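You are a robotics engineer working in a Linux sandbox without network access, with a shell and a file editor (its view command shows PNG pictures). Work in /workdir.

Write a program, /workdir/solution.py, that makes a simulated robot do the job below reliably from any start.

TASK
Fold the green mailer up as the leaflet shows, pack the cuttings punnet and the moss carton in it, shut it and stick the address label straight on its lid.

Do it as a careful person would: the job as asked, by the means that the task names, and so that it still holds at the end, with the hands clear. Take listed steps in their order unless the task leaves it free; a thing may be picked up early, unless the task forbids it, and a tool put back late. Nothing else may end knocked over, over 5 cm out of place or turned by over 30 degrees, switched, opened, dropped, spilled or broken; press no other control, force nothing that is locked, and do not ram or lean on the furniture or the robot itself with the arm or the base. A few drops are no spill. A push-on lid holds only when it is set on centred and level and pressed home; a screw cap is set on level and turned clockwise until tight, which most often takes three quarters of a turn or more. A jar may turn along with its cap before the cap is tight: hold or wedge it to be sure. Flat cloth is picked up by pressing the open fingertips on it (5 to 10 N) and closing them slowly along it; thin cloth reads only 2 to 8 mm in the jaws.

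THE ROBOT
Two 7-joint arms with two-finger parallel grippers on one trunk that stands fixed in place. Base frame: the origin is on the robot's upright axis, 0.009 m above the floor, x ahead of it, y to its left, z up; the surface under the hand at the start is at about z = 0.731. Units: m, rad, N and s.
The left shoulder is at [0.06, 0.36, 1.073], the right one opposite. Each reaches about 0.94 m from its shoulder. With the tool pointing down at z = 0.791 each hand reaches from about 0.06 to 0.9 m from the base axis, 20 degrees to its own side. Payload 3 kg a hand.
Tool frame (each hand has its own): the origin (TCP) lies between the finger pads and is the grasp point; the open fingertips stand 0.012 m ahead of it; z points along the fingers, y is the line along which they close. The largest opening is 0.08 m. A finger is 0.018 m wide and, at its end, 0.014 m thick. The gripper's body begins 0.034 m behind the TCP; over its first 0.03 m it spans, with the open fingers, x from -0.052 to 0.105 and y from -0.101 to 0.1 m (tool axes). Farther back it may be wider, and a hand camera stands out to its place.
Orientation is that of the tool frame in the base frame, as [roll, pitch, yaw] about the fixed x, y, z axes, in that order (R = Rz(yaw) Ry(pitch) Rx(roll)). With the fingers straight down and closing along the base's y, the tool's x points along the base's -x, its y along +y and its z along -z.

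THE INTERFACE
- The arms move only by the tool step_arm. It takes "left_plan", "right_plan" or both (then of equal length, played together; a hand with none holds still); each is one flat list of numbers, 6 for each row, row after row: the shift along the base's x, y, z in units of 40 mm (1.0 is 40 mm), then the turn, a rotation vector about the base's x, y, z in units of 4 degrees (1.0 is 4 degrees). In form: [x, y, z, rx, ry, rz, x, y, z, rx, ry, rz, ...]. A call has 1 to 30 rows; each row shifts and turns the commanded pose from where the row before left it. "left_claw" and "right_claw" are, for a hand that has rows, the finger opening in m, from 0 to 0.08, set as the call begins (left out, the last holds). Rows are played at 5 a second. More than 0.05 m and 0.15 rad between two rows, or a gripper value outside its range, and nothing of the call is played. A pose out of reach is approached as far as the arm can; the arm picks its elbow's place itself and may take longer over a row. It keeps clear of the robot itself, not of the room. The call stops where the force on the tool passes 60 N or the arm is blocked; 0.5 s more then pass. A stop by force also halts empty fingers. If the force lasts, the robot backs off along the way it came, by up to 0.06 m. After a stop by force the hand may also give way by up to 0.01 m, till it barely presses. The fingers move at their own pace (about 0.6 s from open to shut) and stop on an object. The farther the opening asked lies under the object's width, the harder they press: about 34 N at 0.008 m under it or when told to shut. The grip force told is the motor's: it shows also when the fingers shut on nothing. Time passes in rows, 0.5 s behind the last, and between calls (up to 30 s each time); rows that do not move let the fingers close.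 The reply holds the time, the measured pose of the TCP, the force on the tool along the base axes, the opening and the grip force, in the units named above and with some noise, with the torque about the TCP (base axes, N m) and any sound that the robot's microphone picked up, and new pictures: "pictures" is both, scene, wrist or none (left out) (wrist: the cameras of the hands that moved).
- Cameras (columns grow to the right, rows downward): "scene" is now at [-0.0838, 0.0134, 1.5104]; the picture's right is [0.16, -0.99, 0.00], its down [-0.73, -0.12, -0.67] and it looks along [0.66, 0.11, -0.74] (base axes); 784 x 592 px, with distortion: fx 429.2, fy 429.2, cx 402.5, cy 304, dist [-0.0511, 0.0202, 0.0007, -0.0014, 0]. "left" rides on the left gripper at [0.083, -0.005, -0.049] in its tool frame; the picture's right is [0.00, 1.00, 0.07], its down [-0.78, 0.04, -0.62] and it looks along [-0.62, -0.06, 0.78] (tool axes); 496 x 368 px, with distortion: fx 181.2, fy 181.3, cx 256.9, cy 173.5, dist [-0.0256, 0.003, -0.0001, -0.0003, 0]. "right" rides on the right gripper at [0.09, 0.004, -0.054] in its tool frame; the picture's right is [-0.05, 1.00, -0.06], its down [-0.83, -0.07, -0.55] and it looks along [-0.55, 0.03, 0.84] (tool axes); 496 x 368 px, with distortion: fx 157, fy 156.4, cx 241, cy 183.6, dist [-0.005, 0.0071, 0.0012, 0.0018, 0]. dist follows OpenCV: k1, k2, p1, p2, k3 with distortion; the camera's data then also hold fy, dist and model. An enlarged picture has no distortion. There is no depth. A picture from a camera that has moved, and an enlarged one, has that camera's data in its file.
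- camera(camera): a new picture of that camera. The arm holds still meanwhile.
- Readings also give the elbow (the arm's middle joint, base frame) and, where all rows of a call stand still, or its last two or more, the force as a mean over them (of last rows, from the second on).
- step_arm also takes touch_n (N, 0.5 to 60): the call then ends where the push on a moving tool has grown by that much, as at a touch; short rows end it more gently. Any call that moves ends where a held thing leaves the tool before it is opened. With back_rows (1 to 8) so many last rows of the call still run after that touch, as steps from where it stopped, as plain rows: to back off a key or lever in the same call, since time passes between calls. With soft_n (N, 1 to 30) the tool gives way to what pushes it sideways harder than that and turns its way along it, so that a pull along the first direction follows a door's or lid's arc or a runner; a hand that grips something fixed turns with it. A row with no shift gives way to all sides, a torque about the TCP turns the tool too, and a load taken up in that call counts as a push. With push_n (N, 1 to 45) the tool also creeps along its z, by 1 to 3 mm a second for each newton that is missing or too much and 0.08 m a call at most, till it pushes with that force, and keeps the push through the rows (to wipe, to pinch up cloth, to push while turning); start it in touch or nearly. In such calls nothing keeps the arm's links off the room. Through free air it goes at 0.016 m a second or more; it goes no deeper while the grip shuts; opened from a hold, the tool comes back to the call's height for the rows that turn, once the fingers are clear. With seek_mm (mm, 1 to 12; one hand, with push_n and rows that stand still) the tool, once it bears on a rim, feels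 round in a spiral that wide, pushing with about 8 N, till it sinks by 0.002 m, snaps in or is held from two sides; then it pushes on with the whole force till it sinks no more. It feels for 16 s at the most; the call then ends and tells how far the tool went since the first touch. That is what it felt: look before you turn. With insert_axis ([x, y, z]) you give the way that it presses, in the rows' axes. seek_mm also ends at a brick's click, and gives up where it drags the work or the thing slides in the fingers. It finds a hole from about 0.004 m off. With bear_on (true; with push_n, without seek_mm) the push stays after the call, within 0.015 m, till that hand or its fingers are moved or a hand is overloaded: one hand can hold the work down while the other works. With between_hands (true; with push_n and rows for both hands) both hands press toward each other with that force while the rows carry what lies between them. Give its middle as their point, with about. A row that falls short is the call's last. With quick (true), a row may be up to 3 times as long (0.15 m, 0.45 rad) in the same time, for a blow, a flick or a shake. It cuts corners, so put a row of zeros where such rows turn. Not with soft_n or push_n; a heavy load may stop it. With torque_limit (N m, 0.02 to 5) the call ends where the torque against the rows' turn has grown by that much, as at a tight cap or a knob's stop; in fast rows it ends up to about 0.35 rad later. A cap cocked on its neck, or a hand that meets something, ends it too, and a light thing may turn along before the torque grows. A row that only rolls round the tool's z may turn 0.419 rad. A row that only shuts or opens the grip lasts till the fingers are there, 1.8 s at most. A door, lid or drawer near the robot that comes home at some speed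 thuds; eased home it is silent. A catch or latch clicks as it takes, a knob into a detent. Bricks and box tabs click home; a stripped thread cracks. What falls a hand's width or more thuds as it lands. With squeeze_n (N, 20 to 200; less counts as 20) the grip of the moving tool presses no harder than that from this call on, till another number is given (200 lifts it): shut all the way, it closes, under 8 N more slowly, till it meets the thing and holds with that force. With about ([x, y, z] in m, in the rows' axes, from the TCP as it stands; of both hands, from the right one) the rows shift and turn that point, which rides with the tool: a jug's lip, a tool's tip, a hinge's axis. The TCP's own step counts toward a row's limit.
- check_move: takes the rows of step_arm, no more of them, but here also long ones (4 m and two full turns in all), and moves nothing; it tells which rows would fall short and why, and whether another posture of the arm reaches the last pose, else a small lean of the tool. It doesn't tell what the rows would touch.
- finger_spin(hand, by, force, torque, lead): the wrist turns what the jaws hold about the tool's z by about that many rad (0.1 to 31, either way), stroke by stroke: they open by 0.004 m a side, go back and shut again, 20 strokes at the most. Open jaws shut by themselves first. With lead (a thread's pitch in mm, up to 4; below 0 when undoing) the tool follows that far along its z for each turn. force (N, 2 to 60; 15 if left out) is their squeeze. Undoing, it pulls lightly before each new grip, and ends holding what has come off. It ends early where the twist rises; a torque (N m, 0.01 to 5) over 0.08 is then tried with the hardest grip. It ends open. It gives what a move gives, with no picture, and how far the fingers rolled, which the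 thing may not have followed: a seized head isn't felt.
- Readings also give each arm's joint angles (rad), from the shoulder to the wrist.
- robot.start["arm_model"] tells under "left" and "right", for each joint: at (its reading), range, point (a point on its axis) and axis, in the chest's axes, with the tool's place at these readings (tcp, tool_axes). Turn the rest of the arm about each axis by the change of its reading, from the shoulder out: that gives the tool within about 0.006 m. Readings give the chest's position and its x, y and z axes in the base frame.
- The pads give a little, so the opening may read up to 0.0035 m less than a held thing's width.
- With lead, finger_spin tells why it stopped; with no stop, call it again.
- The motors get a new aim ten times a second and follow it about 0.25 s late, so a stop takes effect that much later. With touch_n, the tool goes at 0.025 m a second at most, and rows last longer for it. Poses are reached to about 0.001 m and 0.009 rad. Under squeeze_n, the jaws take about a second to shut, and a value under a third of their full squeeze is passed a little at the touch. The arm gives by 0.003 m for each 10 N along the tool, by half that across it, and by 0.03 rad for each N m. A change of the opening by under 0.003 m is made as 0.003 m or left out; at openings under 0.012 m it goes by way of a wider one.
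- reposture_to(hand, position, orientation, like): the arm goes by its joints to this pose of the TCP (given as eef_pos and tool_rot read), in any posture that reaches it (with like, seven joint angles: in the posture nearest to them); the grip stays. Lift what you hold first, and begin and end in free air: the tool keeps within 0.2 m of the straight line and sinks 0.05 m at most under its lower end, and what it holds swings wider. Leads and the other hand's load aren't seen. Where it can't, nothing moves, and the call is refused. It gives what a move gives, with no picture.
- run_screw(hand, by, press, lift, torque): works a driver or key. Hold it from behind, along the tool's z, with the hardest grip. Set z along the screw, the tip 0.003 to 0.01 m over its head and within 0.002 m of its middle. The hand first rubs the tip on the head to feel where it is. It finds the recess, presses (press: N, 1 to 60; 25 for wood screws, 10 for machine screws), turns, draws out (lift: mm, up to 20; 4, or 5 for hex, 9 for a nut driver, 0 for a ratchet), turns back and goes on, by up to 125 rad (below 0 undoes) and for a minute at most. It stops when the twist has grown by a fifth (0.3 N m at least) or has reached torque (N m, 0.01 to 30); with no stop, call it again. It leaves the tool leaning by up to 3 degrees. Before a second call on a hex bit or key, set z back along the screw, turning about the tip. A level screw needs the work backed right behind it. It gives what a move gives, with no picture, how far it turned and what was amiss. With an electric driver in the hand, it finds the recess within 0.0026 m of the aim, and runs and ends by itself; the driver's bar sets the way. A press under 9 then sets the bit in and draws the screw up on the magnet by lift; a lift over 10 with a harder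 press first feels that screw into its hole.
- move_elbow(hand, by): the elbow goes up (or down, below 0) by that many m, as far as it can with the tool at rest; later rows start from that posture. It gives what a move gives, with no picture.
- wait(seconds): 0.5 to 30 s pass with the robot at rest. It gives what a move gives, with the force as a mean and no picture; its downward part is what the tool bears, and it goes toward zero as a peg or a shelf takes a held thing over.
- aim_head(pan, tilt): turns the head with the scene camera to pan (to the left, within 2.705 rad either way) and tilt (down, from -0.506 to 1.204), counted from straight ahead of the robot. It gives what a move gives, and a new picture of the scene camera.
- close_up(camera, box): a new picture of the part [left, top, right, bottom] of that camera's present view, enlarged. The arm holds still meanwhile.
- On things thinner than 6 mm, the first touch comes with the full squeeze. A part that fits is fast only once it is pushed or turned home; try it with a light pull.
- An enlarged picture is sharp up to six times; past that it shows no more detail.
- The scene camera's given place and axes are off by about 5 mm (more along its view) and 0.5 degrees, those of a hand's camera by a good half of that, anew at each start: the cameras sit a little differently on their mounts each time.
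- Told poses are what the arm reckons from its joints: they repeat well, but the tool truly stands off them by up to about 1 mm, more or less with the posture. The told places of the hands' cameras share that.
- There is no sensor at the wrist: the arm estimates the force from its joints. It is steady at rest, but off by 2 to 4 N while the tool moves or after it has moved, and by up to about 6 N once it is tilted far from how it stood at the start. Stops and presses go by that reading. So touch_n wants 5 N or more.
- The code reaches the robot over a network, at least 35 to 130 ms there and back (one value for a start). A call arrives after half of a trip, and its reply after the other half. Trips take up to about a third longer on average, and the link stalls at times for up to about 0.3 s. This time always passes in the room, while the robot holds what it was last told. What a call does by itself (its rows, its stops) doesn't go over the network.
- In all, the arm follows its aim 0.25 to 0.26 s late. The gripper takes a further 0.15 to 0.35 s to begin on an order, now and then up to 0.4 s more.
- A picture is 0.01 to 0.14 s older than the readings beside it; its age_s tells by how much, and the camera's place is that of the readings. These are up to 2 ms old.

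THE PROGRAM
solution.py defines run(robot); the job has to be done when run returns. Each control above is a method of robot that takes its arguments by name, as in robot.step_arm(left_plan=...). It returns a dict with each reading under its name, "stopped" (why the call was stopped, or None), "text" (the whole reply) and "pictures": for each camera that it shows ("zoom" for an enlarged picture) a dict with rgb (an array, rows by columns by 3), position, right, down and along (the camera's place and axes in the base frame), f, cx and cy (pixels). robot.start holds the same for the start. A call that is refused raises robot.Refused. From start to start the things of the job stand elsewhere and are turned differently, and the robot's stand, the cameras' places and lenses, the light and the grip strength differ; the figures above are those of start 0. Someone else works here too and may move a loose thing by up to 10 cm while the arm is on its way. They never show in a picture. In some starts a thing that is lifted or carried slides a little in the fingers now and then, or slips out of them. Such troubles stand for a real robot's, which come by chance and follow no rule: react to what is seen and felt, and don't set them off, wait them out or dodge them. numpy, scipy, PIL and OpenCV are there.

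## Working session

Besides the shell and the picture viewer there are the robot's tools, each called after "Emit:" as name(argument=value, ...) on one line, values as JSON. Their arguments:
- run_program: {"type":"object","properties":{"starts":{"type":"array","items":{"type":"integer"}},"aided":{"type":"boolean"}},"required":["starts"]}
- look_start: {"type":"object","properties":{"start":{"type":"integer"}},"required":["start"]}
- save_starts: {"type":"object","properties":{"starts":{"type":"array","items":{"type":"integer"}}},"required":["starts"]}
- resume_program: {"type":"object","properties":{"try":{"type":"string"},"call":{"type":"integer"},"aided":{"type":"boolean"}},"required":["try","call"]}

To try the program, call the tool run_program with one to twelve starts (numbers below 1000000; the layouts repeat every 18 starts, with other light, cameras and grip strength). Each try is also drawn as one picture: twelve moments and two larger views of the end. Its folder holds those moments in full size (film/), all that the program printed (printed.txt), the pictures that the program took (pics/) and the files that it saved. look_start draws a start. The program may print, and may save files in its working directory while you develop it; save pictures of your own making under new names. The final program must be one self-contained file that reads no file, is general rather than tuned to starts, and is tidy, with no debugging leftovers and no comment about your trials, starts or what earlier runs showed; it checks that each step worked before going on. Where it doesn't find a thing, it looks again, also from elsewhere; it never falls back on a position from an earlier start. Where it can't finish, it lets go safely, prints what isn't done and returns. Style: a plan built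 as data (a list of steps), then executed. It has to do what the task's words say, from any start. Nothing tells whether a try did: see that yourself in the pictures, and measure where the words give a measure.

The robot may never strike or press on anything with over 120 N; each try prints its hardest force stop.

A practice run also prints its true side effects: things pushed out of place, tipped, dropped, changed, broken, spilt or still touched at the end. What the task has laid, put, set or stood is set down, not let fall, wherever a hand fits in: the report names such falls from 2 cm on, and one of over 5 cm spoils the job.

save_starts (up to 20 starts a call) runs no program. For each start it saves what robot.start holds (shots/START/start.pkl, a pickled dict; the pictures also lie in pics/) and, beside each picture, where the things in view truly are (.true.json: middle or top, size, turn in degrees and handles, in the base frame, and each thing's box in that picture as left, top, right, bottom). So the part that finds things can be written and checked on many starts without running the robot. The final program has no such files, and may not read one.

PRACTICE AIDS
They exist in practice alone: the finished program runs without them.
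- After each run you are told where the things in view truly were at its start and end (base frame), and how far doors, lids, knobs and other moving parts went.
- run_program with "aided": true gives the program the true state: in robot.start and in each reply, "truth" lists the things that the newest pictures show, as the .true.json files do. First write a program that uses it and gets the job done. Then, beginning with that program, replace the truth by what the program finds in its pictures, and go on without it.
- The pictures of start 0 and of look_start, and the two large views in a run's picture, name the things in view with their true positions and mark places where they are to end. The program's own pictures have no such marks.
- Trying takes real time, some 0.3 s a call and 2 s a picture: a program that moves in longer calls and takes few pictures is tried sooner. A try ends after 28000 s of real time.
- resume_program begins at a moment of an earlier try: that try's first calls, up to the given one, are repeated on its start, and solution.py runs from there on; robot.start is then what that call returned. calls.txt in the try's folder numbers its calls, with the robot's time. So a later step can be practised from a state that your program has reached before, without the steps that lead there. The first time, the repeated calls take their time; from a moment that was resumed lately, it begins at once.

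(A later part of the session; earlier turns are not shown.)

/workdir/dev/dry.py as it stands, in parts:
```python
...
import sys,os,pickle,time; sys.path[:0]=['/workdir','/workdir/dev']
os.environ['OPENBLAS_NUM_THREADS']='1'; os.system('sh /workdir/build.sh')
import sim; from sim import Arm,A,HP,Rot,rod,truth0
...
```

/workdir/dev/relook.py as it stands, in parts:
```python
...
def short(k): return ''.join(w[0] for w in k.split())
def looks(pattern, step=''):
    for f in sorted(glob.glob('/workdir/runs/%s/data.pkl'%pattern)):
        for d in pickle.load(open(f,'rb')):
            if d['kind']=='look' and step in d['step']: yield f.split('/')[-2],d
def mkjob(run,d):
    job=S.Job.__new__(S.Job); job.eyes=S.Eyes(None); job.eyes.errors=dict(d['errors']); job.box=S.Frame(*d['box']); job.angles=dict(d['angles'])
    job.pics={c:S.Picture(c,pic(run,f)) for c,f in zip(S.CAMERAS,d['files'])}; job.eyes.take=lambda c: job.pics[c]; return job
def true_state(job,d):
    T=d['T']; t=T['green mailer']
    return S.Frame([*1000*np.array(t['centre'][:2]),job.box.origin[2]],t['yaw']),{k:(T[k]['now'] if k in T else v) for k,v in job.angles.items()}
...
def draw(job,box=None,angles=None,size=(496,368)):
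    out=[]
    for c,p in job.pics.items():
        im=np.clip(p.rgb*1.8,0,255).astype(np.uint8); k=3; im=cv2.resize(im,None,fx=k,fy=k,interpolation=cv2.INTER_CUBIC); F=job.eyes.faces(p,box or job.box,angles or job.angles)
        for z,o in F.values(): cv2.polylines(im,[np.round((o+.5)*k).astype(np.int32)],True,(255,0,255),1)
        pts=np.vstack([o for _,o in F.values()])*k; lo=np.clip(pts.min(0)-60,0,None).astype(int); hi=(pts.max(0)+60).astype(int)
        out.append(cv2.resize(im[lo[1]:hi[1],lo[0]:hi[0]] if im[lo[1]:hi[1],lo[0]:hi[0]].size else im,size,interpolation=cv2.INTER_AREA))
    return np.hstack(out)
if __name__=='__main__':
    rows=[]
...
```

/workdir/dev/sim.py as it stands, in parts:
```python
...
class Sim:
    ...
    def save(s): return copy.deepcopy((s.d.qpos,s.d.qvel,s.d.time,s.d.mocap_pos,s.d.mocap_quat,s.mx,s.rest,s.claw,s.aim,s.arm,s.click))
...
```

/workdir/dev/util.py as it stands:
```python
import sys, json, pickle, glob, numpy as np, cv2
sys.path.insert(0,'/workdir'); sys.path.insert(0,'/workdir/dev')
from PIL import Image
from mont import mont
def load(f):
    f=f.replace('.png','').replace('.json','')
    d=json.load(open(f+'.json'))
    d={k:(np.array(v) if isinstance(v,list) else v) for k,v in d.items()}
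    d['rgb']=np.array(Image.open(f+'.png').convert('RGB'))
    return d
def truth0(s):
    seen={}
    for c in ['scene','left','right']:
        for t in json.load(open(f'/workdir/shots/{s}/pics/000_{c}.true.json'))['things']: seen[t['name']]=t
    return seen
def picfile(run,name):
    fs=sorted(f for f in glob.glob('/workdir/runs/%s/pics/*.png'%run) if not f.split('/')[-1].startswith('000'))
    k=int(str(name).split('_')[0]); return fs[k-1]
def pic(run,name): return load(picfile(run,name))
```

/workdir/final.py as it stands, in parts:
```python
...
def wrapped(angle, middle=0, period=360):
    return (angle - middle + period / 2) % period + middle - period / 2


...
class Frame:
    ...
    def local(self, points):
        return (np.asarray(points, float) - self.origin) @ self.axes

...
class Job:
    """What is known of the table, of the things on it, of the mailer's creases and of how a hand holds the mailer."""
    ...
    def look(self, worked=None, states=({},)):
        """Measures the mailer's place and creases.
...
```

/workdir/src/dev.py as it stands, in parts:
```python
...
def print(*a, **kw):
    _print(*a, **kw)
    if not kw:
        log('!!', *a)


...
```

Emit:
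run_program(starts=[0,2,3,4,5,6], aided=true)

```text
start 0: the program ran to its end; ended at 936 s after 567 calls; force stops 0; side effects: none; picture: runs/046_start0/film.png
truly, at the start (base frame, m): green mailer middle [0.658, 0.362, 0.733], turned 142.0 degrees; cuttings punnet middle [0.589, -0.063, 0.742], turned 52.0 degrees; green mailer inside top [0.656, 0.359, 0.734], turned 142.0 degrees; moss carton middle [0.621, -0.229, 0.74], turned -178.0 degrees; address label middle [0.699, -0.026, 0.807], turned -78.0 degrees; green mailer right back ear middle [0.523, 0.363, 0.733], turned to 0.0 degrees (shut 90.0, open 0.0); label feeder middle [0.743, -0.016, 0.769], turned -78.0 degrees; green mailer right lid wing middle [0.478, 0.293, 0.733], turned to 0.0 degrees (shut 90.0, open 0.0); green mailer right outer wall middle [0.563, 0.435, 0.733], turned to -0.0 degrees (shut 90.0, open 0.0); green mailer right wall top middle [0.536, 0.456, 0.733], turned to -0.0 degrees (shut 90.0, open 0.0); green mailer right inner wall middle [0.509, 0.477, 0.733], turned to -0.0 degrees (shut 90.0, open 0.0); clear pane middle [0.738, -0.352, 0.789], turned -47.0 degrees; clear pane middle [0.71, -0.378, 0.789], turned -47.0 degrees; clear pane middle [0.682, -0.404, 0.789], turned -47.0 degrees; green mailer back wall middle [0.607, 0.296, 0.733], turned to -0.0 degrees (shut 90.0, open 0.0); clear pane middle [0.652, -0.432, 0.789], turned -47.0 degrees
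truly, at the end (base frame, m): green mailer middle [0.534, 0.178, 0.733], turned -75.0 degrees; address label middle [0.54, 0.159, 0.795], turned -75.0 degrees; clear pane middle [0.652, -0.432, 0.789], turned -47.0 degrees; light switch rocker middle [0.867, 0.434, 1.184], turned to 7.0 degrees (shut -7.0, open 7.0); green mailer left wall top middle [0.512, 0.26, 0.795], turned to 94.8 degrees (shut 90.0, open 0.0); clear pane middle [0.682, -0.404, 0.789], turned -47.0 degrees; green mailer left outer wall middle [0.511, 0.263, 0.764], turned to 89.6 degrees (shut 90.0, open 0.0); clear pane middle [0.71, -0.378, 0.789], turned -47.0 degrees; green mailer left lid wing middle [0.517, 0.25, 0.771], turned to 97.6 degrees (shut 90.0, open 0.0); green mailer left inner wall middle [0.513, 0.256, 0.764], turned to 84.5 degrees (shut 90.0, open 0.0); green mailer left front ear middle [0.484, 0.253, 0.763], turned to 89.4 degrees (shut 90.0, open 0.0); clear pane middle [0.738, -0.352, 0.789], turned -47.0 degrees; green mailer lid middle [0.534, 0.178, 0.793], turned to 91.5 degrees (shut 90.0, open 0.0); pane holder middle [0.695, -0.392, 0.744], turned -47.0 degrees; green mailer back wall middle [0.583, 0.191, 0.764], turned to 91.1 degrees (shut 90.0, open 0.0)
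truly, parts that move: green mailer right back ear turns from 90 (shut) to 0 (open) degrees: 0 at the start, -23 to 154.7 on the way, 89.4 at the end; green mailer right lid wing turns from 90 (shut) to 0 (open) degrees: 0 at the start, 0 to 163.6 on the way, 94.8 at the end; green mailer right outer wall turns from 90 (shut) to 0 (open) degrees: -0 at the start, -3.5 to 90.4 on the way, 89.6 at the end; green mailer right wall top turns from 90 (shut) to 0 (open) degrees: -0 at the start, -7 to 91.2 on the way, 89.2 at the end; green mailer right inner wall turns from 90 (shut) to 0 (open) degrees: -0 at the start, -0 to 107.9 on the way, 90.1 at the end; green mailer back wall turns from 90 (shut) to 0 (open) degrees: -0 at the start, -0 to 146.2 on the way, 91.1 at the end; light switch rocker turns from -7 (shut) to 7 (open) degrees: 7 at the start, 7 to 7 on the way, 7 at the end; green mailer right front ear turns from 90 (shut) to 0 (open) degrees: -0 at the start, -11.8 to 150.5 on the way, 89.4 at the end
Could not crease the front and back walls: the back wall stands at 11 degrees
The mailer is folded, packed, shut and labelled.

start 2: the program ran to its end; ended at 917 s after 553 calls; force stops 0; side effects: none; picture: runs/046_start2/film.png
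truly, at the start (base frame, m): green mailer middle [0.566, 0.419, 0.751], turned -59.0 degrees; cuttings punnet middle [0.54, -0.066, 0.761], turned 41.0 degrees; green mailer inside top [0.57, 0.421, 0.753], turned -59.0 degrees; moss carton middle [0.483, 0.06, 0.759], turned 93.0 degrees; address label middle [0.593, 0.098, 0.825], turned -69.0 degrees; green mailer front wall middle [0.496, 0.377, 0.751], turned to 0.0 degrees (shut 90.0, open 0.0); green mailer left front ear middle [0.441, 0.469, 0.751], turned to -0.0 degrees (shut 90.0, open 0.0); green mailer left outer wall middle [0.505, 0.522, 0.751], turned to -0.0 degrees (shut 90.0, open 0.0); green mailer back wall middle [0.638, 0.462, 0.751], turned to -0.0 degrees (shut 90.0, open 0.0); green mailer left wall top middle [0.487, 0.552, 0.751], turned to -0.0 degrees (shut 90.0, open 0.0); green mailer left back ear middle [0.581, 0.553, 0.751], turned to 0.0 degrees (shut 90.0, open 0.0); green mailer right front ear middle [0.552, 0.285, 0.751], turned to -0.0 degrees (shut 90.0, open 0.0); green mailer right outer wall middle [0.628, 0.316, 0.751], turned to -0.0 degrees (shut 90.0, open 0.0); green mailer left inner wall middle [0.469, 0.581, 0.751], turned to -0.0 degrees (shut 90.0, open 0.0); label feeder middle [0.635, 0.114, 0.787], turned -69.0 degrees; green mailer right back ear middle [0.692, 0.369, 0.751], turned to 0.0 degrees (shut 90.0, open 0.0)
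truly, at the end (base frame, m): green mailer middle [0.487, 0.273, 0.751], turned -76.0 degrees; address label middle [0.496, 0.256, 0.814], turned -76.0 degrees; green mailer left wall top middle [0.466, 0.356, 0.814], turned to 94.8 degrees (shut 90.0, open 0.0); green mailer left lid wing middle [0.47, 0.345, 0.789], turned to 96.8 degrees (shut 90.0, open 0.0); green mailer left outer wall middle [0.465, 0.359, 0.783], turned to 89.6 degrees (shut 90.0, open 0.0); green mailer left inner wall middle [0.467, 0.352, 0.783], turned to 84.6 degrees (shut 90.0, open 0.0); green mailer lid middle [0.488, 0.273, 0.812], turned to 91.5 degrees (shut 90.0, open 0.0); green mailer left front ear middle [0.438, 0.348, 0.782], turned to 89.4 degrees (shut 90.0, open 0.0); clear pane middle [0.627, -0.328, 0.804], turned -135.0 degrees; clear pane middle [0.605, -0.306, 0.804], turned -135.0 degrees; clear pane middle [0.577, -0.279, 0.804], turned -135.0 degrees; green mailer back wall middle [0.536, 0.286, 0.783], turned to 91.1 degrees (shut 90.0, open 0.0); clear pane middle [0.552, -0.254, 0.804], turned -135.0 degrees; green mailer tuck flap middle [0.44, 0.261, 0.782], turned to 88.1 degrees (shut 90.0, open 0.0); green mailer front wall middle [0.437, 0.26, 0.783], turned to 89.3 degrees (shut 90.0, open 0.0); corner post middle [0.722, -0.361, 0.814], turned -96.0 degrees
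truly, parts that move: green mailer front wall turns from 90 (shut) to 0 (open) degrees: 0 at the start, 0 to 141.9 on the way, 89.3 at the end; green mailer left front ear turns from 90 (shut) to 0 (open) degrees: -0 at the start, -11.3 to 156.8 on the way, 89.4 at the end; green mailer left outer wall turns from 90 (shut) to 0 (open) degrees: -0 at the start, -2 to 90.4 on the way, 89.6 at the end; green mailer back wall turns from 90 (shut) to 0 (open) degrees: -0 at the start, -0 to 146.3 on the way, 91.1 at the end; green mailer left wall top turns from 90 (shut) to 0 (open) degrees: -0 at the start, -0.4 to 99.5 on the way, 94.8 at the end; green mailer left back ear turns from 90 (shut) to 0 (open) degrees: 0 at the start, -23 to 149.8 on the way, 89.5 at the end; green mailer right front ear turns from 90 (shut) to 0 (open) degrees: -0 at the start, -11.3 to 150.3 on the way, 89.4 at the end; green mailer right outer wall turns from 90 (shut) to 0 (open) degrees: -0 at the start, -1.8 to 90.4 on the way, 89.6 at the end
The mailer is folded, packed, shut and labelled.

start 3: the program ran to its end; ended at 881 s after 510 calls; force stops 0; side effects: none; picture: runs/046_start3/film.png
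truly, at the start (base frame, m): green mailer middle [0.595, 0.172, 0.749], turned -5.0 degrees; cuttings punnet middle [0.42, -0.282, 0.759], turned 1.0 degrees; green mailer inside top [0.595, 0.176, 0.751], turned -5.0 degrees; moss carton middle [0.423, -0.09, 0.756], turned -154.0 degrees; address label middle [0.535, -0.141, 0.823], turned -109.0 degrees; label feeder middle [0.578, -0.155, 0.785], turned -109.0 degrees; mailer leaflet middle [0.722, -0.268, 0.889], turned -100.0 degrees; green mailer left outer wall middle [0.475, 0.183, 0.749], turned to -0.0 degrees (shut 90.0, open 0.0); green mailer left wall top middle [0.441, 0.186, 0.749], turned to -0.0 degrees (shut 90.0, open 0.0); green mailer left back ear middle [0.495, 0.263, 0.749], turned to 0.0 degrees (shut 90.0, open 0.0); green mailer left inner wall middle [0.407, 0.189, 0.749], turned to -0.0 degrees (shut 90.0, open 0.0); green mailer left front ear middle [0.48, 0.1, 0.749], turned to -0.0 degrees (shut 90.0, open 0.0); green mailer back wall middle [0.603, 0.254, 0.749], turned to -0.0 degrees (shut 90.0, open 0.0); green mailer left lid wing middle [0.511, 0.344, 0.749], turned to 0.0 degrees (shut 90.0, open 0.0); green mailer front wall middle [0.587, 0.089, 0.749], turned to 0.0 degrees (shut 90.0, open 0.0); clear pane middle [0.37, -0.425, 0.801], turned -127.0 degrees
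truly, at the end (base frame, m): green mailer middle [0.478, 0.196, 0.749], turned -98.0 degrees; address label middle [0.475, 0.176, 0.812], turned -99.0 degrees; corner post middle [0.535, -0.501, 0.811], turned -95.0 degrees; clear pane middle [0.455, -0.49, 0.801], turned -127.0 degrees; corner post middle [0.532, -0.536, 0.811], turned -95.0 degrees; clear pane middle [0.428, -0.469, 0.801], turned -127.0 degrees; clear pane middle [0.397, -0.446, 0.801], turned -127.0 degrees; corner post middle [0.529, -0.57, 0.811], turned -95.0 degrees; clear pane middle [0.37, -0.425, 0.801], turned -127.0 degrees; green mailer left wall top middle [0.49, 0.281, 0.812], turned to 94.8 degrees (shut 90.0, open 0.0); corner post middle [0.525, -0.605, 0.811], turned -95.0 degrees; pane holder middle [0.412, -0.457, 0.759], turned -127.0 degrees; green mailer left outer wall middle [0.49, 0.284, 0.781], turned to 89.6 degrees (shut 90.0, open 0.0); green mailer left lid wing middle [0.49, 0.27, 0.787], turned to 96.5 degrees (shut 90.0, open 0.0); green mailer left inner wall middle [0.489, 0.277, 0.781], turned to 84.6 degrees (shut 90.0, open 0.0); green mailer left front ear middle [0.461, 0.285, 0.78], turned to 89.4 degrees (shut 90.0, open 0.0)
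truly, parts that move: green mailer left outer wall turns from 90 (shut) to 0 (open) degrees: -0 at the start, -2 to 90.4 on the way, 89.6 at the end; green mailer left wall top turns from 90 (shut) to 0 (open) degrees: -0 at the start, -0.4 to 99.5 on the way, 94.8 at the end; green mailer left back ear turns from 90 (shut) to 0 (open) degrees: 0 at the start, -22.5 to 152.6 on the way, 89.5 at the end; green mailer left inner wall turns from 90 (shut) to 0 (open) degrees: -0 at the start, -0 to 108.5 on the way, 84.6 at the end; green mailer left front ear turns from 90 (shut) to 0 (open) degrees: -0 at the start, -11.1 to 153.1 on the way, 89.4 at the end; green mailer back wall turns from 90 (shut) to 0 (open) degrees: -0 at the start, -0 to 146.2 on the way, 91.1 at the end; green mailer left lid wing turns from 90 (shut) to 0 (open) degrees: 0 at the start, 0 to 166 on the way, 96.5 at the end; green mailer front wall turns from 90 (shut) to 0 (open) degrees: 0 at the start, 0 to 141.8 on the way, 89.3 at the end
The mailer is folded, packed, shut and labelled.

start 4: the program ran to its end; ended at 849 s after 506 calls; force stops 0; side effects: none; picture: runs/046_start4/film.png
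truly, at the start (base frame, m): green mailer middle [0.574, 0.393, 0.744], turned -55.0 degrees; cuttings punnet middle [0.711, -0.023, 0.754], turned -146.0 degrees; green mailer inside top [0.578, 0.396, 0.746], turned -55.0 degrees; moss carton middle [0.586, 0.096, 0.751], turned 122.0 degrees; address label middle [0.687, 0.115, 0.818], turned -53.0 degrees; label feeder middle [0.723, 0.142, 0.78], turned -53.0 degrees; green mailer front wall middle [0.507, 0.346, 0.744], turned to 0.0 degrees (shut 90.0, open 0.0); green mailer left front ear middle [0.446, 0.434, 0.744], turned to -0.0 degrees (shut 90.0, open 0.0); mailer leaflet middle [0.924, 0.066, 0.884], turned -76.0 degrees; clear pane middle [0.711, -0.253, 0.795], turned -75.0 degrees; clear pane middle [0.675, -0.263, 0.795], turned -75.0 degrees; clear pane middle [0.741, -0.245, 0.795], turned -75.0 degrees; clear pane middle [0.642, -0.272, 0.795], turned -75.0 degrees; green mailer left outer wall middle [0.505, 0.492, 0.744], turned to -0.0 degrees (shut 90.0, open 0.0); green mailer left wall top middle [0.485, 0.52, 0.744], turned to -0.0 degrees (shut 90.0, open 0.0); green mailer right front ear middle [0.569, 0.258, 0.744], turned to -0.0 degrees (shut 90.0, open 0.0)
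truly, at the end (base frame, m): green mailer middle [0.526, 0.263, 0.744], turned -77.0 degrees; cuttings punnet middle [0.527, 0.268, 0.757], turned -79.0 degrees; green mailer inside top [0.529, 0.264, 0.746], turned -77.0 degrees; moss carton middle [0.535, 0.267, 0.776], turned 103.0 degrees; address label middle [0.687, 0.115, 0.818], turned -53.0 degrees; green mailer left lid wing middle [0.585, 0.353, 0.855], turned to 97.9 degrees (shut 90.0, open 0.0); green mailer tuck flap middle [0.647, 0.292, 0.895], turned to 66.0 degrees (shut 90.0, open 0.0); green mailer left wall top middle [0.506, 0.346, 0.807], turned to 95.0 degrees (shut 90.0, open 0.0); green mailer lid middle [0.615, 0.284, 0.837], turned to -52.0 degrees (shut 90.0, open 0.0); green mailer left outer wall middle [0.505, 0.349, 0.776], turned to 89.6 degrees (shut 90.0, open 0.0); green mailer left inner wall middle [0.507, 0.342, 0.776], turned to 84.4 degrees (shut 90.0, open 0.0); green mailer right lid wing middle [0.619, 0.209, 0.855], turned to 97.8 degrees (shut 90.0, open 0.0); green mailer back wall middle [0.576, 0.275, 0.776], turned to 89.3 degrees (shut 90.0, open 0.0); clear pane middle [0.642, -0.272, 0.795], turned -75.0 degrees; green mailer front wall middle [0.475, 0.251, 0.775], turned to 89.5 degrees (shut 90.0, open 0.0); clear pane middle [0.675, -0.263, 0.795], turned -75.0 degrees
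truly, parts that move: green mailer front wall turns from 90 (shut) to 0 (open) degrees: 0 at the start, 0 to 141 on the way, 89.5 at the end; green mailer left front ear turns from 90 (shut) to 0 (open) degrees: -0 at the start, -9.3 to 158 on the way, 89.4 at the end; green mailer left outer wall turns from 90 (shut) to 0 (open) degrees: -0 at the start, -2 to 90.4 on the way, 89.6 at the end; green mailer left wall top turns from 90 (shut) to 0 (open) degrees: -0 at the start, -0.4 to 99.3 on the way, 95 at the end; green mailer right front ear turns from 90 (shut) to 0 (open) degrees: -0 at the start, -9.3 to 148.4 on the way, 89.4 at the end; green mailer right inner wall turns from 90 (shut) to 0 (open) degrees: -0 at the start, -0 to 103.1 on the way, 91.4 at the end; green mailer left inner wall turns from 90 (shut) to 0 (open) degrees: -0 at the start, -0 to 101.2 on the way, 84.4 at the end; green mailer left back ear turns from 90 (shut) to 0 (open) degrees: 0 at the start, -23.1 to 149.9 on the way, 89.4 at the end
Could not pack the carton: stopped in row 9 (right hand): the held thing left the tool; the commanded pose is now the measured one
Could not shut the lid: a pose is out of reach for the right hand
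Could not shut the lid: a pose is out of reach for the right hand
Not done: shut the lid, set the box clear, stick the label on, press the label down.

start 5: the program ran to its end; ended at 989 s after 580 calls; force stops 0; side effects: none; picture: runs/046_start5/film.png
truly, at the start (base frame, m): green mailer middle [0.608, 0.361, 0.736], turned -168.0 degrees; cuttings punnet middle [0.576, 0.036, 0.745], turned -162.0 degrees; green mailer inside top [0.609, 0.357, 0.737], turned -168.0 degrees; moss carton middle [0.51, -0.251, 0.743], turned -84.0 degrees; address label middle [0.543, -0.083, 0.81], turned -71.0 degrees; label feeder middle [0.586, -0.068, 0.772], turned -71.0 degrees; green mailer right wall top middle [0.457, 0.328, 0.736], turned to -0.0 degrees (shut 90.0, open 0.0); green mailer right inner wall middle [0.424, 0.321, 0.736], turned to -0.0 degrees (shut 90.0, open 0.0); green mailer right outer wall middle [0.491, 0.336, 0.736], turned to -0.0 degrees (shut 90.0, open 0.0); green mailer right front ear middle [0.486, 0.418, 0.736], turned to -0.0 degrees (shut 90.0, open 0.0); green mailer right back ear middle [0.52, 0.259, 0.736], turned to 0.0 degrees (shut 90.0, open 0.0); green mailer front wall middle [0.591, 0.442, 0.736], turned to 0.0 degrees (shut 90.0, open 0.0); green mailer back wall middle [0.626, 0.28, 0.736], turned to -0.0 degrees (shut 90.0, open 0.0); green mailer right lid wing middle [0.545, 0.179, 0.736], turned to 0.0 degrees (shut 90.0, open 0.0); mailer leaflet middle [0.78, -0.138, 0.876], turned -89.0 degrees; green mailer tuck flap middle [0.659, 0.125, 0.736], turned to -0.0 degrees (shut 90.0, open 0.0)
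truly, at the end (base frame, m): green mailer middle [0.501, 0.192, 0.736], turned -94.0 degrees; address label middle [0.501, 0.173, 0.798], turned -94.0 degrees; clear pane middle [0.507, -0.448, 0.79], turned -116.0 degrees; clear pane middle [0.47, -0.43, 0.79], turned -116.0 degrees; clear pane middle [0.54, -0.464, 0.79], turned -116.0 degrees; clear pane middle [0.572, -0.48, 0.79], turned -116.0 degrees; corner post middle [0.648, -0.487, 0.801], turned -107.0 degrees; corner post middle [0.659, -0.452, 0.801], turned -107.0 degrees; corner post middle [0.637, -0.522, 0.801], turned -107.0 degrees; green mailer left wall top middle [0.506, 0.277, 0.799], turned to 94.8 degrees (shut 90.0, open 0.0); corner post middle [0.67, -0.417, 0.801], turned -107.0 degrees; pane holder middle [0.521, -0.455, 0.747], turned -116.0 degrees; green mailer left outer wall middle [0.506, 0.281, 0.768], turned to 89.6 degrees (shut 90.0, open 0.0); green mailer left lid wing middle [0.507, 0.266, 0.774], turned to 97.1 degrees (shut 90.0, open 0.0); green mailer left front ear middle [0.477, 0.279, 0.766], turned to 89.5 degrees (shut 90.0, open 0.0); green mailer left inner wall middle [0.506, 0.273, 0.768], turned to 84.6 degrees (shut 90.0, open 0.0)
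truly, parts that move: green mailer right wall top turns from 90 (shut) to 0 (open) degrees: -0 at the start, -6 to 98.4 on the way, 91.5 at the end; green mailer right inner wall turns from 90 (shut) to 0 (open) degrees: -0 at the start, -0 to 105 on the way, 87.9 at the end; green mailer right outer wall turns from 90 (shut) to 0 (open) degrees: -0 at the start, -2.3 to 90.4 on the way, 89.6 at the end; green mailer right front ear turns from 90 (shut) to 0 (open) degrees: -0 at the start, -10.3 to 152.5 on the way, 89.4 at the end; green mailer right back ear turns from 90 (shut) to 0 (open) degrees: 0 at the start, -24.2 to 154.2 on the way, 89.4 at the end; green mailer front wall turns from 90 (shut) to 0 (open) degrees: 0 at the start, 0 to 141.5 on the way, 89.3 at the end; green mailer back wall turns from 90 (shut) to 0 (open) degrees: -0 at the start, -0 to 146.6 on the way, 91.1 at the end; green mailer right lid wing turns from 90 (shut) to 0 (open) degrees: 0 at the start, 0 to 166.4 on the way, 97.8 at the end
Could not crease the front and back walls: the back wall stands at 13 degrees
The mailer is folded, packed, shut and labelled.

start 6: the program ran to its end; ended at 841 s after 489 calls; force stops 2, the hardest at 65 N; side effects: pk box hangs over the edge; picture: runs/046_start6/film.png
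truly, at the start (base frame, m): green mailer middle [0.575, 0.301, 0.751], turned -103.0 degrees; cuttings punnet middle [0.467, 0.021, 0.76], turned -71.0 degrees; green mailer inside top [0.579, 0.3, 0.752], turned -103.0 degrees; moss carton middle [0.635, -0.192, 0.758], turned 95.0 degrees; address label middle [0.586, -0.029, 0.825], turned -77.0 degrees; green mailer front wall middle [0.494, 0.32, 0.751], turned to 0.0 degrees (shut 90.0, open 0.0); green mailer right front ear middle [0.471, 0.215, 0.751], turned to -0.0 degrees (shut 90.0, open 0.0); green mailer left front ear middle [0.52, 0.424, 0.751], turned to -0.0 degrees (shut 90.0, open 0.0); label feeder middle [0.63, -0.019, 0.787], turned -77.0 degrees; green mailer right outer wall middle [0.547, 0.184, 0.751], turned to -0.0 degrees (shut 90.0, open 0.0); green mailer left outer wall middle [0.602, 0.417, 0.751], turned to -0.0 degrees (shut 90.0, open 0.0); green mailer right wall top middle [0.539, 0.15, 0.751], turned to -0.0 degrees (shut 90.0, open 0.0); green mailer left wall top middle [0.61, 0.451, 0.751], turned to -0.0 degrees (shut 90.0, open 0.0); green mailer right inner wall middle [0.531, 0.117, 0.751], turned to -0.0 degrees (shut 90.0, open 0.0); green mailer back wall middle [0.656, 0.282, 0.751], turned to -0.0 degrees (shut 90.0, open 0.0); green mailer left inner wall middle [0.618, 0.484, 0.751], turned to -0.0 degrees (shut 90.0, open 0.0)
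truly, at the end (base frame, m): green mailer middle [0.456, -0.049, 0.751], turned -78.0 degrees; cuttings punnet middle [0.467, -0.024, 0.763], turned -78.0 degrees; green mailer inside top [0.46, -0.048, 0.752], turned -78.0 degrees; moss carton middle [0.474, -0.014, 0.783], turned 102.0 degrees; address label middle [0.586, -0.029, 0.824], turned -77.0 degrees; light switch rocker middle [0.824, 0.425, 1.202], turned to 7.0 degrees (shut -7.0, open 7.0); clear pane middle [0.62, -0.415, 0.805], turned -106.0 degrees; clear pane middle [0.656, -0.425, 0.805], turned -106.0 degrees; clear pane middle [0.695, -0.436, 0.805], turned -106.0 degrees; clear pane middle [0.73, -0.446, 0.805], turned -106.0 degrees; pane holder middle [0.675, -0.431, 0.762], turned -106.0 degrees; green mailer right lid wing middle [0.506, -0.122, 0.865], turned to 76.8 degrees (shut 90.0, open 0.0); green mailer right wall top middle [0.474, -0.132, 0.814], turned to 94.7 degrees (shut 90.0, open 0.0); corner post middle [0.804, -0.359, 0.817], turned -76.0 degrees; corner post middle [0.813, -0.394, 0.817], turned -76.0 degrees; green mailer tuck flap middle [0.493, -0.041, 0.931], turned to 53.6 degrees (shut 90.0, open 0.0)
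truly, parts that move: green mailer front wall turns from 90 (shut) to 0 (open) degrees: 0 at the start, 0 to 141.6 on the way, 89.5 at the end; green mailer right front ear turns from 90 (shut) to 0 (open) degrees: -0 at the start, -10.6 to 148.6 on the way, 89.4 at the end; green mailer left front ear turns from 90 (shut) to 0 (open) degrees: -0 at the start, -10.6 to 155 on the way, 89.4 at the end; green mailer right outer wall turns from 90 (shut) to 0 (open) degrees: -0 at the start, -2 to 90.4 on the way, 89.6 at the end; green mailer left outer wall turns from 90 (shut) to 0 (open) degrees: -0 at the start, -2 to 90.4 on the way, 89.6 at the end; green mailer right wall top turns from 90 (shut) to 0 (open) degrees: -0 at the start, -3.5 to 97.1 on the way, 94.7 at the end; green mailer left wall top turns from 90 (shut) to 0 (open) degrees: -0 at the start, -0.5 to 99.4 on the way, 94.8 at the end; green mailer right inner wall turns from 90 (shut) to 0 (open) degrees: -0 at the start, -0.2 to 105.4 on the way, 84.6 at the end
Could not shut the lid: stopped in row 2 (right hand): the force on the tool passed its limit at 60 N (the readings are from after the stop); the commanded pose is now the measured one
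Could not shut the lid: stopped in row 3 (right hand): the force on the tool passed its limit at 65 N (the readings are from after the stop); the commanded pose is now the measured one
Not done: shut the lid, set the box clear, stick the label on, press the label down.
```

```bash
cd /workdir; for s in 6 4; do echo == $s; sed -n '/STEP 14/,$p' runs/046_start$s/log.txt | cut -c1-190 | sed 's/array//g; s/  */ /g'; done; for s in 0 5; do echo == $s; sed -n '/STEP 6/,/STEP 7/p' runs/046_start$s/log.txt | cut -c1-150;  done; grep -h "rode\|find [pcl]" runs/046_start[0235]/log.txt | awk '$2+0>600' | sed 's/array//g; s/  */ /g' | cut -d' ' -f3- | cut -c1-90
```

```text
== 6
306 530s STEP 14 fold the left wing | before: 27 7
311 533s look 084 0.75 d=0.6,0.0,0.6 low=90 lwt=94 liw=86 
324 562s look 087 0.76 d=0.7,-0.1,0.9 l=-1 llw=98 
324 562s STEP 15 fold the right wing | before: 6 4
329 567s look 090 0.72 d=0.3,-0.1,0.4 
339 580s look 093 0.73 d=2.0,-1.1,-0.3 tilt1 
352 611s look 096 0.60 d=1.3,0.9,-0.9 tilt1 rlw=96 
352 611s STEP 16 draw the box near | before: 26 3
358 621s look 099 0.77 d=0.7,-0.6,-0.3 
361 628s STEP 17 fold the tuck flap | before: 6 2
364 628s look 102 0.81 d=1.2,-0.5,-0.1 
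374 638s look 105 0.75 d=1.0,-0.8,-0.0 
387 669s look 108 0.70 d=1.0,-1.4,-0.2 tilt1 l=-52 tf=67 rlw=100? 
387 669s STEP 18 pack the punnet | before: 24 5
390 674s find punnet 111_right 0.85 [-0. 1.] -1
402 695s rode 112_right [0.44 0.58] (([ 1., 4., 13.]), 0) (([434., 76., 8.]), 0)
405 699s find punnet 114_right 0.79 [1. 2.] 1
408 699s look 115 0.68 d=1.2,-1.2,-0.3 rlw=95 
408 699s STEP 19 pack the carton | before: 23 4
411 704s find carton 118_right 0.78 [-3. -1.] 0
423 727s rode 119_right [0.14 0.72] (([ 1., 1., 13.]), 0) (([ 2., 3., 33.]), 0)
426 730s find carton 121_right 0.68 [-3. -2.] 2
429 730s look 122 0.65 d=1.2,-1.6,0.0 rlw=76(100) 
429 730s STEP 20 shut the lid | before: 23 3
435 738s look 125 0.76 d=0.9,-0.6,0.4 rlw=76(100) 
438 738s look 128 0.75 d=0.8,-0.4,0.5 rlw=76(100) 
451 765s > stopped in row 2 (right hand): the force on the tool passed its limit 
451 765s !! Could not shut the lid: stopped in row 2 (right hand): the force on the tool passed its limit at 60 N (the readings are from after the stop); the commanded pose is now the measur
466 794s look 131 0.72 d=0.4,-0.7,-0.2 l=6 liw=90? rwt=95 riw=84 rlw=76(100) 
469 794s look 134 0.73 d=0.3,-0.8,-0.3 rlw=76(100) 
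478 815s > stopped in row 3 (right hand): the force on the tool passed its limit 
478 815s !! Could not shut the lid: stopped in row 3 (right hand): the force on the tool passed its limit at 65 N (the readings are from after the stop); the commanded pose is now the measur
482 822s > stopped in row 1 (right hand): the held thing left the tool; the comma
489 841s !! Not done: shut the lid, set the box clear, stick the label on, press the label down.
489 841s END
== 4
307 519s STEP 14 fold the left wing | before: 19 5
312 522s look 084 0.79 d=0.9,-0.4,0.1 bw=89 lfe=89 low=90 lwt=92 liw=87 
325 550s look 087 0.75 d=0.8,-0.4,0.3 llw=98 
325 550s STEP 15 fold the right wing | before: 5 3
330 555s look 090 0.75 d=0.0,-0.4,0.1 
340 567s look 093 0.78 d=2.0,-3.0,0.2 
353 598s look 096 0.70 d=1.5,-0.9,-0.7 tilt1 rlw=98 
353 598s STEP 16 draw the box near | before: 25 4
359 608s look 099 0.80 d=1.1,-0.8,-0.5 
362 616s STEP 17 fold the tuck flap | before: 6 2
365 616s look 102 0.72 d=1.5,-1.6,0.2 
375 626s look 105 0.78 d=1.9,-1.4,0.3 
388 655s look 108 0.73 d=2.2,-2.2,0.5 l=-52 tf=67 
388 655s STEP 18 pack the punnet | before: 26 3
391 661s find punnet 111_right 0.80 [-1. 0.] 0
403 682s rode 112_right [0.76 0.91] (([-5., 2., 15.]), 1) (([212., -8., 8.]), 0)
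406 686s find punnet 114_right 0.79 [-0. -1.] 0
409 686s look 115 0.69 d=2.2,-3.1,-0.0 tilt1 
409 686s STEP 19 pack the carton | before: 25 6
412 690s find carton 118_right 0.75 [ 0. -0.] -1
417 701s > stopped in row 9 (right hand): the held thing left the tool; the comma
418 703s !! Could not pack the carton: stopped in row 9 (right hand): the held thing left the tool; the commanded pose is now the measured one
431 724s look 119 0.70 d=0.5,-8.7,0.0 
439 739s find carton 122_right 0.73 [-0. -1.] 1
451 760s rode 123_right [0.73 0.98] (([-4., -4., 14.]), 0) (([-1., 4., 33.]), 0)
454 764s find carton 125_right 0.60 [-1. -1.] 0
457 764s look 126 0.65 d=2.2,-3.1,-0.4 tf=66(60) 
457 764s STEP 20 shut the lid | before: 29 10
463 770s look 129 0.77 d=2.0,-1.6,-0.2 
466 770s look 132 0.76 d=2.0,-1.6,-0.2 
472 781s > right hand out of reach, approached as far as the arm can: row 9 (row 
472 781s !! Could not shut the lid: a pose is out of reach for the right hand
487 811s look 135 0.76 d=0.2,-1.8,0.2 
490 811s look 138 0.77 d=0.2,-1.7,0.2 
496 825s > right hand out of reach, approached as far as the arm can: row 9 (row 
496 825s !! Could not shut the lid: a pose is out of reach for the right hand
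506 849s !! Not done: shut the lid, set the box clear, stick the label on, press the label down.
506 849s END
== 0
92 122s STEP 6 crease the front and back walls | before: 3 3
102 134s   look 040 0.79 d=0.7,-0.7,0.3 
110 149s   look 043 0.63 d=0.2,-0.6,-0.4 fw=37 
117 156s   look 046 0.66 d=0.3,-1.2,-0.2 
133 186s   look 049 0.76 d=0.1,1.6,0.1 tilt17 bw=26(11) rwt=-7 riw=9 
133 186s !! Could not crease the front and back walls: the back wall stands at 11 degrees
153 220s   look 052 0.80 d=0.3,-0.7,-0.3 rwt=0? riw=1 
164 235s   look 055 0.85 d=1.0,0.2,0.6 
164 235s STEP 7 raise the back wall | before: 27 30
== 5
102 156s STEP 6 crease the front and back walls | before: 3 2
112 170s   look 042 0.79 d=-0.1,-0.4,0.1 
120 185s   look 045 0.73 d=0.2,0.1,0.6 fw=32 
127 192s   look 048 0.78 d=0.2,-1.2,0.6 
143 223s   look 051 0.59 d=-0.2,0.3,0.4 tilt13 fw=36(69) bw=26(13) rwt=-6 riw=7 
143 223s !! Could not crease the front and back walls: the back wall stands at 13 degrees
163 257s   look 054 0.83 d=-0.8,-0.2,-0.3 rwt=0? riw=1 
174 274s   look 057 0.84 d=0.2,-0.4,-0.4 
174 274s STEP 7 raise the back wall | before: 23 33
find punnet 121_right 0.87 [-1. -0.] 0
rode 122_right [0.69 0.85] (([-1., -0., 14.]), 0) (([418., -24., 8.]), 0)
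find punnet 124_right 0.82 [-1. -1.] 0
find carton 128_right 0.74 [ 0. -1.] 0
rode 129_right [0.31 0.93] (([-0., -0., 13.]), 0) (([ 2., 0., 33.]), 0)
find carton 131_right 0.75 [2. 0.] 1
find label 151_zoom 0.81 [-2. -1.] 0
find label 153_zoom None
find label 158_zoom 0.73 [-1. 1.] 0
find label 163_zoom 0.73 [-1. -0.] 0
find punnet 117_right 0.79 [ 0. -0.] 0
rode 118_right [0.72 0.81] (([-2., 1., 15.]), 1) (([220., -58., 8.]), 0)
find punnet 120_right 0.79 [ 0. -1.] 0
find carton 124_right 0.78 [ 2. -0.] 0
rode 125_right [0.57 0.94] (([ 0., 0., 13.]), 0) (([-2., 1., 33.]), 0)
find carton 127_right 0.71 [-2. -0.] 0
find label 147_zoom 0.79 [-2. -0.] 0
find label 149_zoom None
find label 154_zoom 0.70 [-1. 0.] 0
find label 159_zoom 0.70 [-1. 1.] 0
find punnet 103_right 0.84 [-1. -1.] 0
rode 104_right [0.71 0.9 ] (([-1., 3., 13.]), 0) (([300., -7., 7.]), 0)
find punnet 106_right 0.75 [ 0. -1.] 0
find carton 110_right 0.71 [0. 1.] 0
rode 111_right [0.33 0.81] (([-2., 1., 13.]), 0) (([ 1., 4., 32.]), 0)
find carton 113_right 0.68 [ 0. -0.] 0
find label 133_zoom 0.83 [ 0. -1.] -1
find label 135_zoom None
find label 140_zoom 0.67 [-0. -0.] -1
find label 145_zoom 0.67 [-1. -0.] -1
find punnet 123_right 0.78 [2. 1.] -1
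rode 124_right [0.6 0.85] (([-1., 3., 14.]), 1) (([446., 30., 8.]), 0)
find punnet 126_right 0.79 [1. 0.] 1
find carton 130_right 0.60 [-6. 1.] 0
rode 131_right [0.29 0.89] (([-1., 2., 13.]), 0) (([-6., 3., 33.]), 0)
find carton 133_right 0.61 [0. 1.] 0
find label 153_zoom 0.79 [-3. -0.] -1
find label 155_zoom None
find label 160_zoom 0.68 [-2. 1.] -1
find label 165_zoom 0.68 [-3. 1.] -1
```

View /workdir/runs/046_start6/film.png

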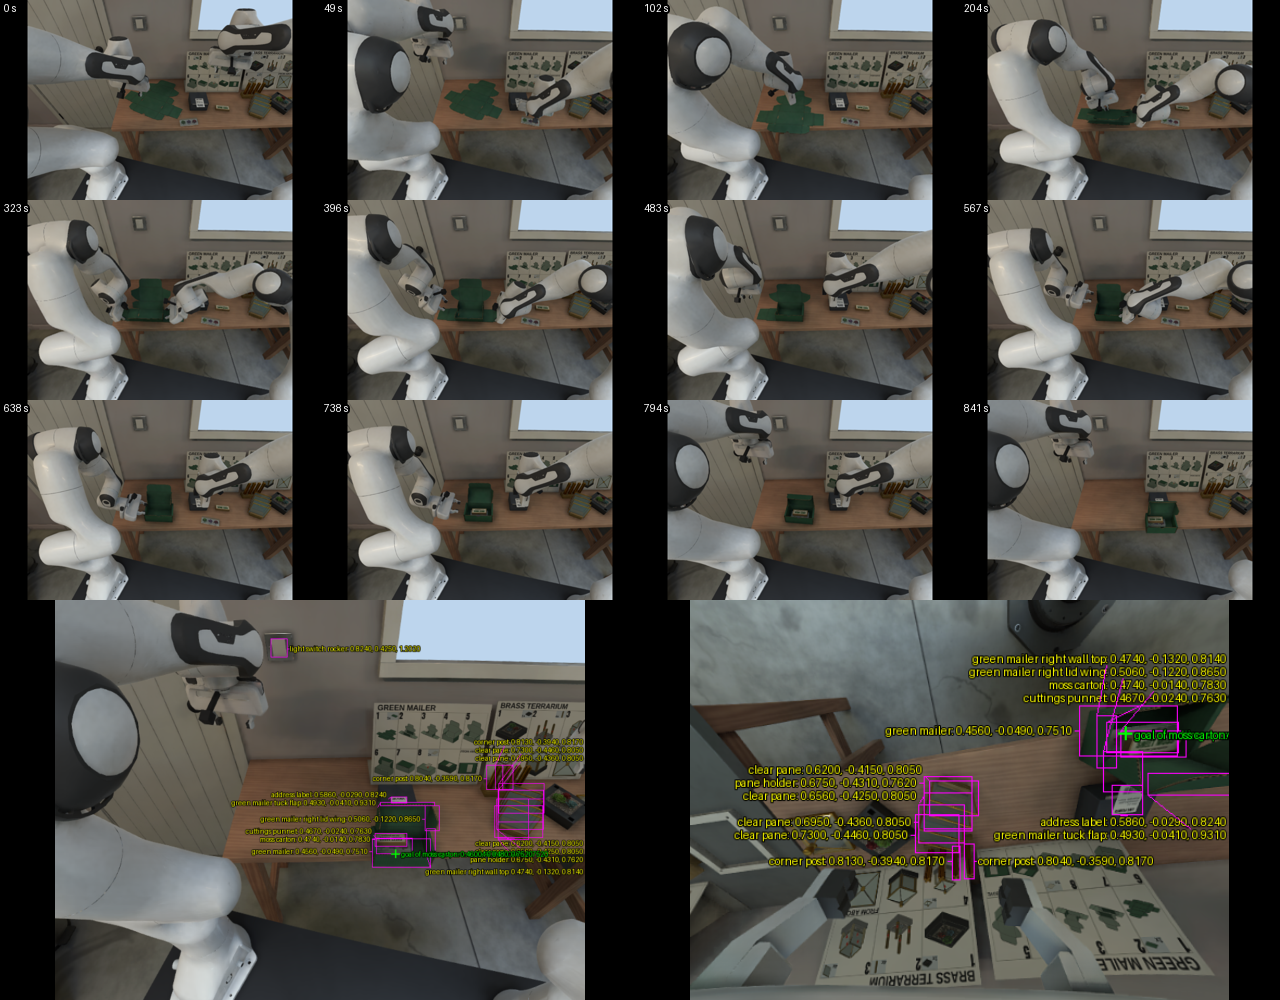

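```bash
cd /workdir; cat > /tmp/t.py <<'E'
import sys; sys.path.insert(0,'/workdir/dev')
from relook import *
rows=[]
for run,d in looks('046_start4'):
    if d['files'][0][:3] in ('119','093'):
        job=mkjob(run,d); b,a=true_state(job,d); print(job.box.local(b.origin).round(1),{short(k):round(v) for k,v in a.items()}); rows.append(draw(job,b,a,(620,460)))
Image.fromarray(np.vstack(rows)).save('/tmp/m.png')
E
python3 /tmp/t.py
```

```text
[ 1.1 -0.8  0. ] {'fw': 90, 'bw': 90, 'l': -1, 'tf': 1, 'lfe': 89, 'lbe': 89, 'low': 90, 'lwt': 95, 'liw': 84, 'llw': 98, 'rfe': 89, 'rbe': 89, 'row': 90, 'rwt': 88, 'riw': 91, 'rlw': 0}
[ 1.3 -2.9  0. ] {'fw': 89, 'bw': 89, 'l': -52, 'tf': 66, 'lfe': 89, 'lbe': 89, 'low': 90, 'lwt': 95, 'liw': 84, 'llw': 98, 'rfe': 89, 'rbe': 89, 'row': 90, 'rwt': 88, 'riw': 91, 'rlw': 98}
```

View /tmp/m.png

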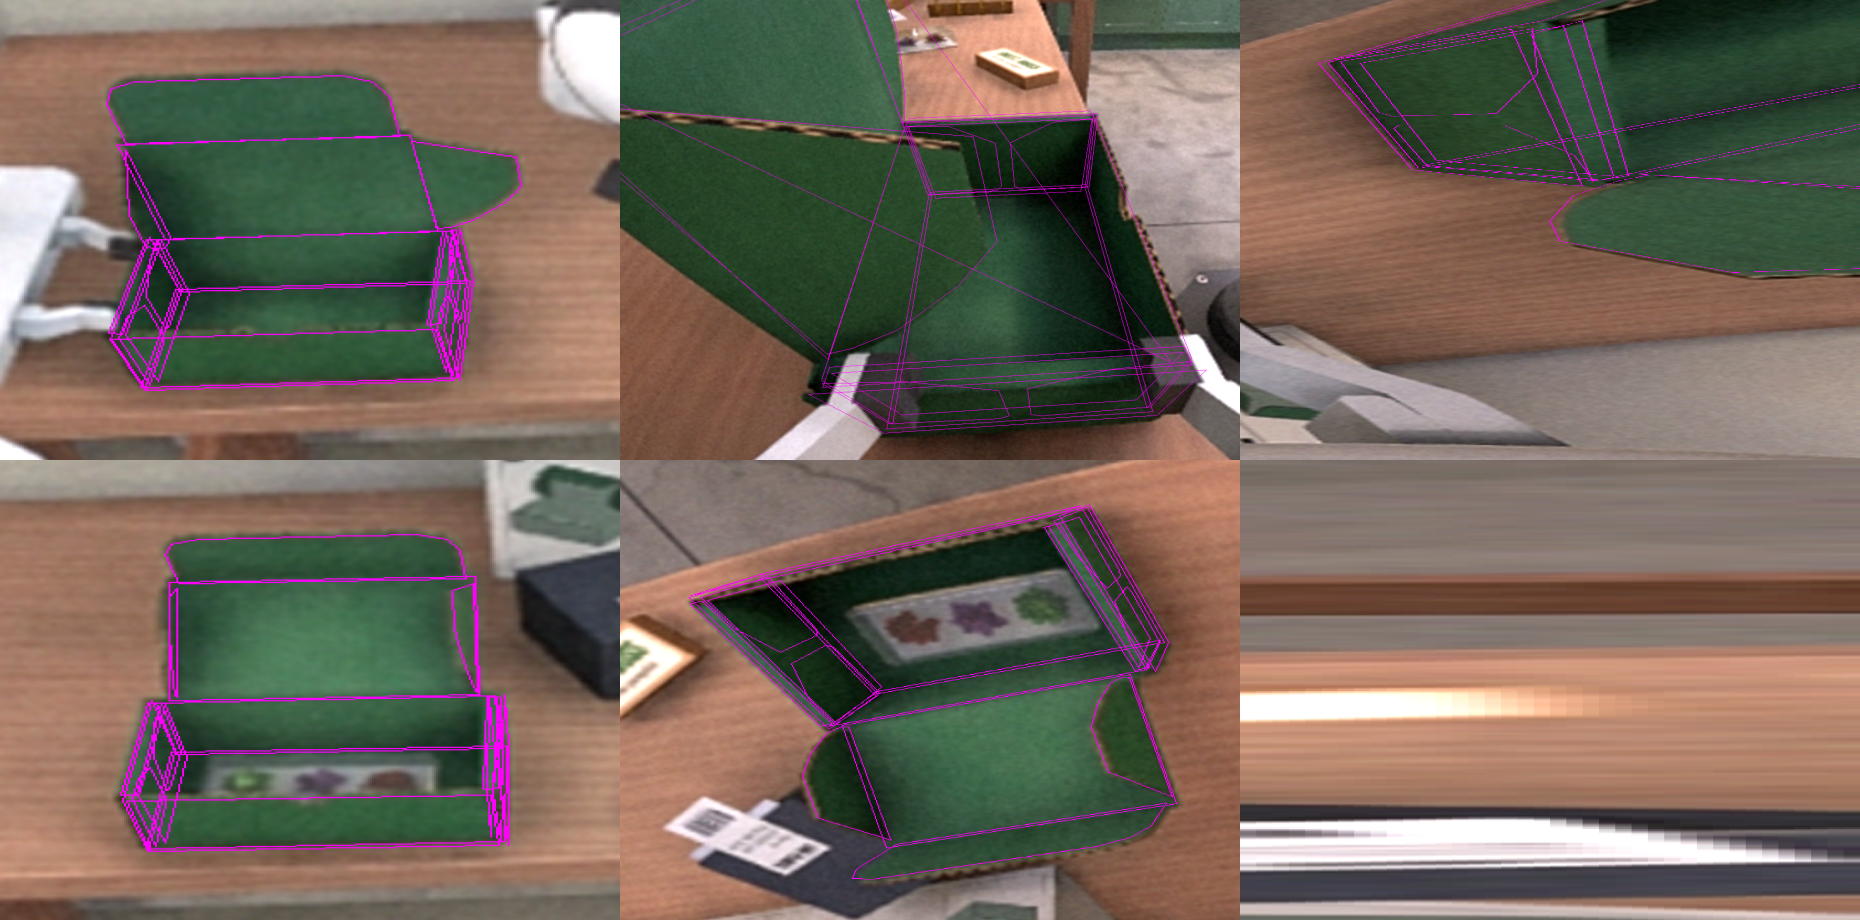

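```bash
cd /workdir; nproc; cat > dev/lookstat.py <<'E'
"""python3 dev/lookstat.py 'runglob': error statistics of Job.look per step, replayed offline with the current source."""
import os; os.environ['OMP_NUM_THREADS']=os.environ['OPENBLAS_NUM_THREADS']='1'
from relook import *
from multiprocessing import Pool
cv2.setNumThreads(0)
def one(x):
    run,d=x; job=mkjob(run,d)
    try: job.look(d['worked'],d.get('states',({},)))
    except S.Trouble: return [99,99,99]
    b,a=true_state(job,d); return [*job.box.local(b.origin)[:2],S.wrapped(b.yaw-job.box.yaw)]
if __name__=='__main__':
    L=[(r,d) for r,d in looks(sys.argv[1]) if 'green mailer' in d['fresh'] and d['T']['green mailer']['tilt']<5]; E=np.array(Pool().map(one,L)); names=[p.name for p in S.PLAN]; I=np.array([names.index(d['step']) for _,d in L])
    for lo,hi in ((4,8),(9,12),(13,15),(16,19),(20,20),(21,23)):
        e=E[(I>=lo)&(I<=hi)]
        if len(e): print(lo,hi,len(e),'mean',e.mean(0).round(1),'sd',e.std(0).round(1),'max',np.abs(e).max(0).round(1))
    print([(L[i][0][4:],L[i][1]['files'][0][:3],int(I[i]),E[i].round(1).tolist()) for i in np.argsort(-np.abs(E[:,:2]).max(1))[:5]])
E
time python3 dev/lookstat.py '046*'; grep -h calib runs/046*/log.txt | cut -d' ' -f5- | sed 's/array//; s/np.float64//' | tr '\n' ' '
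```

```text
2
4 8 88 mean [ 0.3 -0.3  0. ] sd [0.7 0.6 0.4] max [3.  1.9 0.8]
9 12 36 mean [ 0.3 -0.5  0.1] sd [0.9 0.7 0.3] max [2.1 1.9 0.6]
13 15 42 mean [ 0.6 -0.7  0. ] sd [0.9 0.8 0.4] max [2.  3.  0.9]
16 19 37 mean [ 1.3 -1.5  0. ] sd [0.5 1.5 0.3] max [2.3 8.8 0.8]
20 20 20 mean [ 1.  -0.8  0.1] sd [0.6 0.6 0.3] max [2.  1.9 0.5]
21 23 5 mean [-0.2 -1.1  0.1] sd [0.6 0.7 0.2] max [0.8 2.  0.5]
[('start4', '119', 19, [0.4, -8.8, -0.0]), ('start4', '115', 18, [2.3, -3.3, -0.0]), ('start3', '114', 19, [1.8, -3.1, 0.2]), ('start4', '126', 19, [2.2, -3.0, -0.5]), ('start5', '020', 4, [-3.0, 0.0, -0.5])]
calib 0.92 (([-0. ,  0.3,  1. ]), 0.3) calib 0.92 (([0.2, 0.3, 1. ]), -0.2) calib 0.92 (([0.8, 0.3, 0.6]), 0.2) calib 0.92 (([0.5, 0.2, 0.6]), -0.2) calib 0.91 (([0.9, 0.2, 0.7]), -0.6) calib 0.89 (([0.7, 1. , 0.7]), -0.5) calib 0.92 (([0.1, 1. , 0. ]), 0.2) calib 0.92 (([1.3, 0.2, 0. ]), 0.4) calib 0.92 (([-0.1, -0.3,  0.6]), 0.2) calib 0.93 (([-0.4, -0.5,  0.6]), 0.0) calib 0.92 (([-0.5, -0.3,  0.7]), 0.1) calib 0.92 (([-0.6,  0.7,  0.7]), -0.4) 
real	1m27.422s
user	2m43.893s
sys	0m1.932s
```

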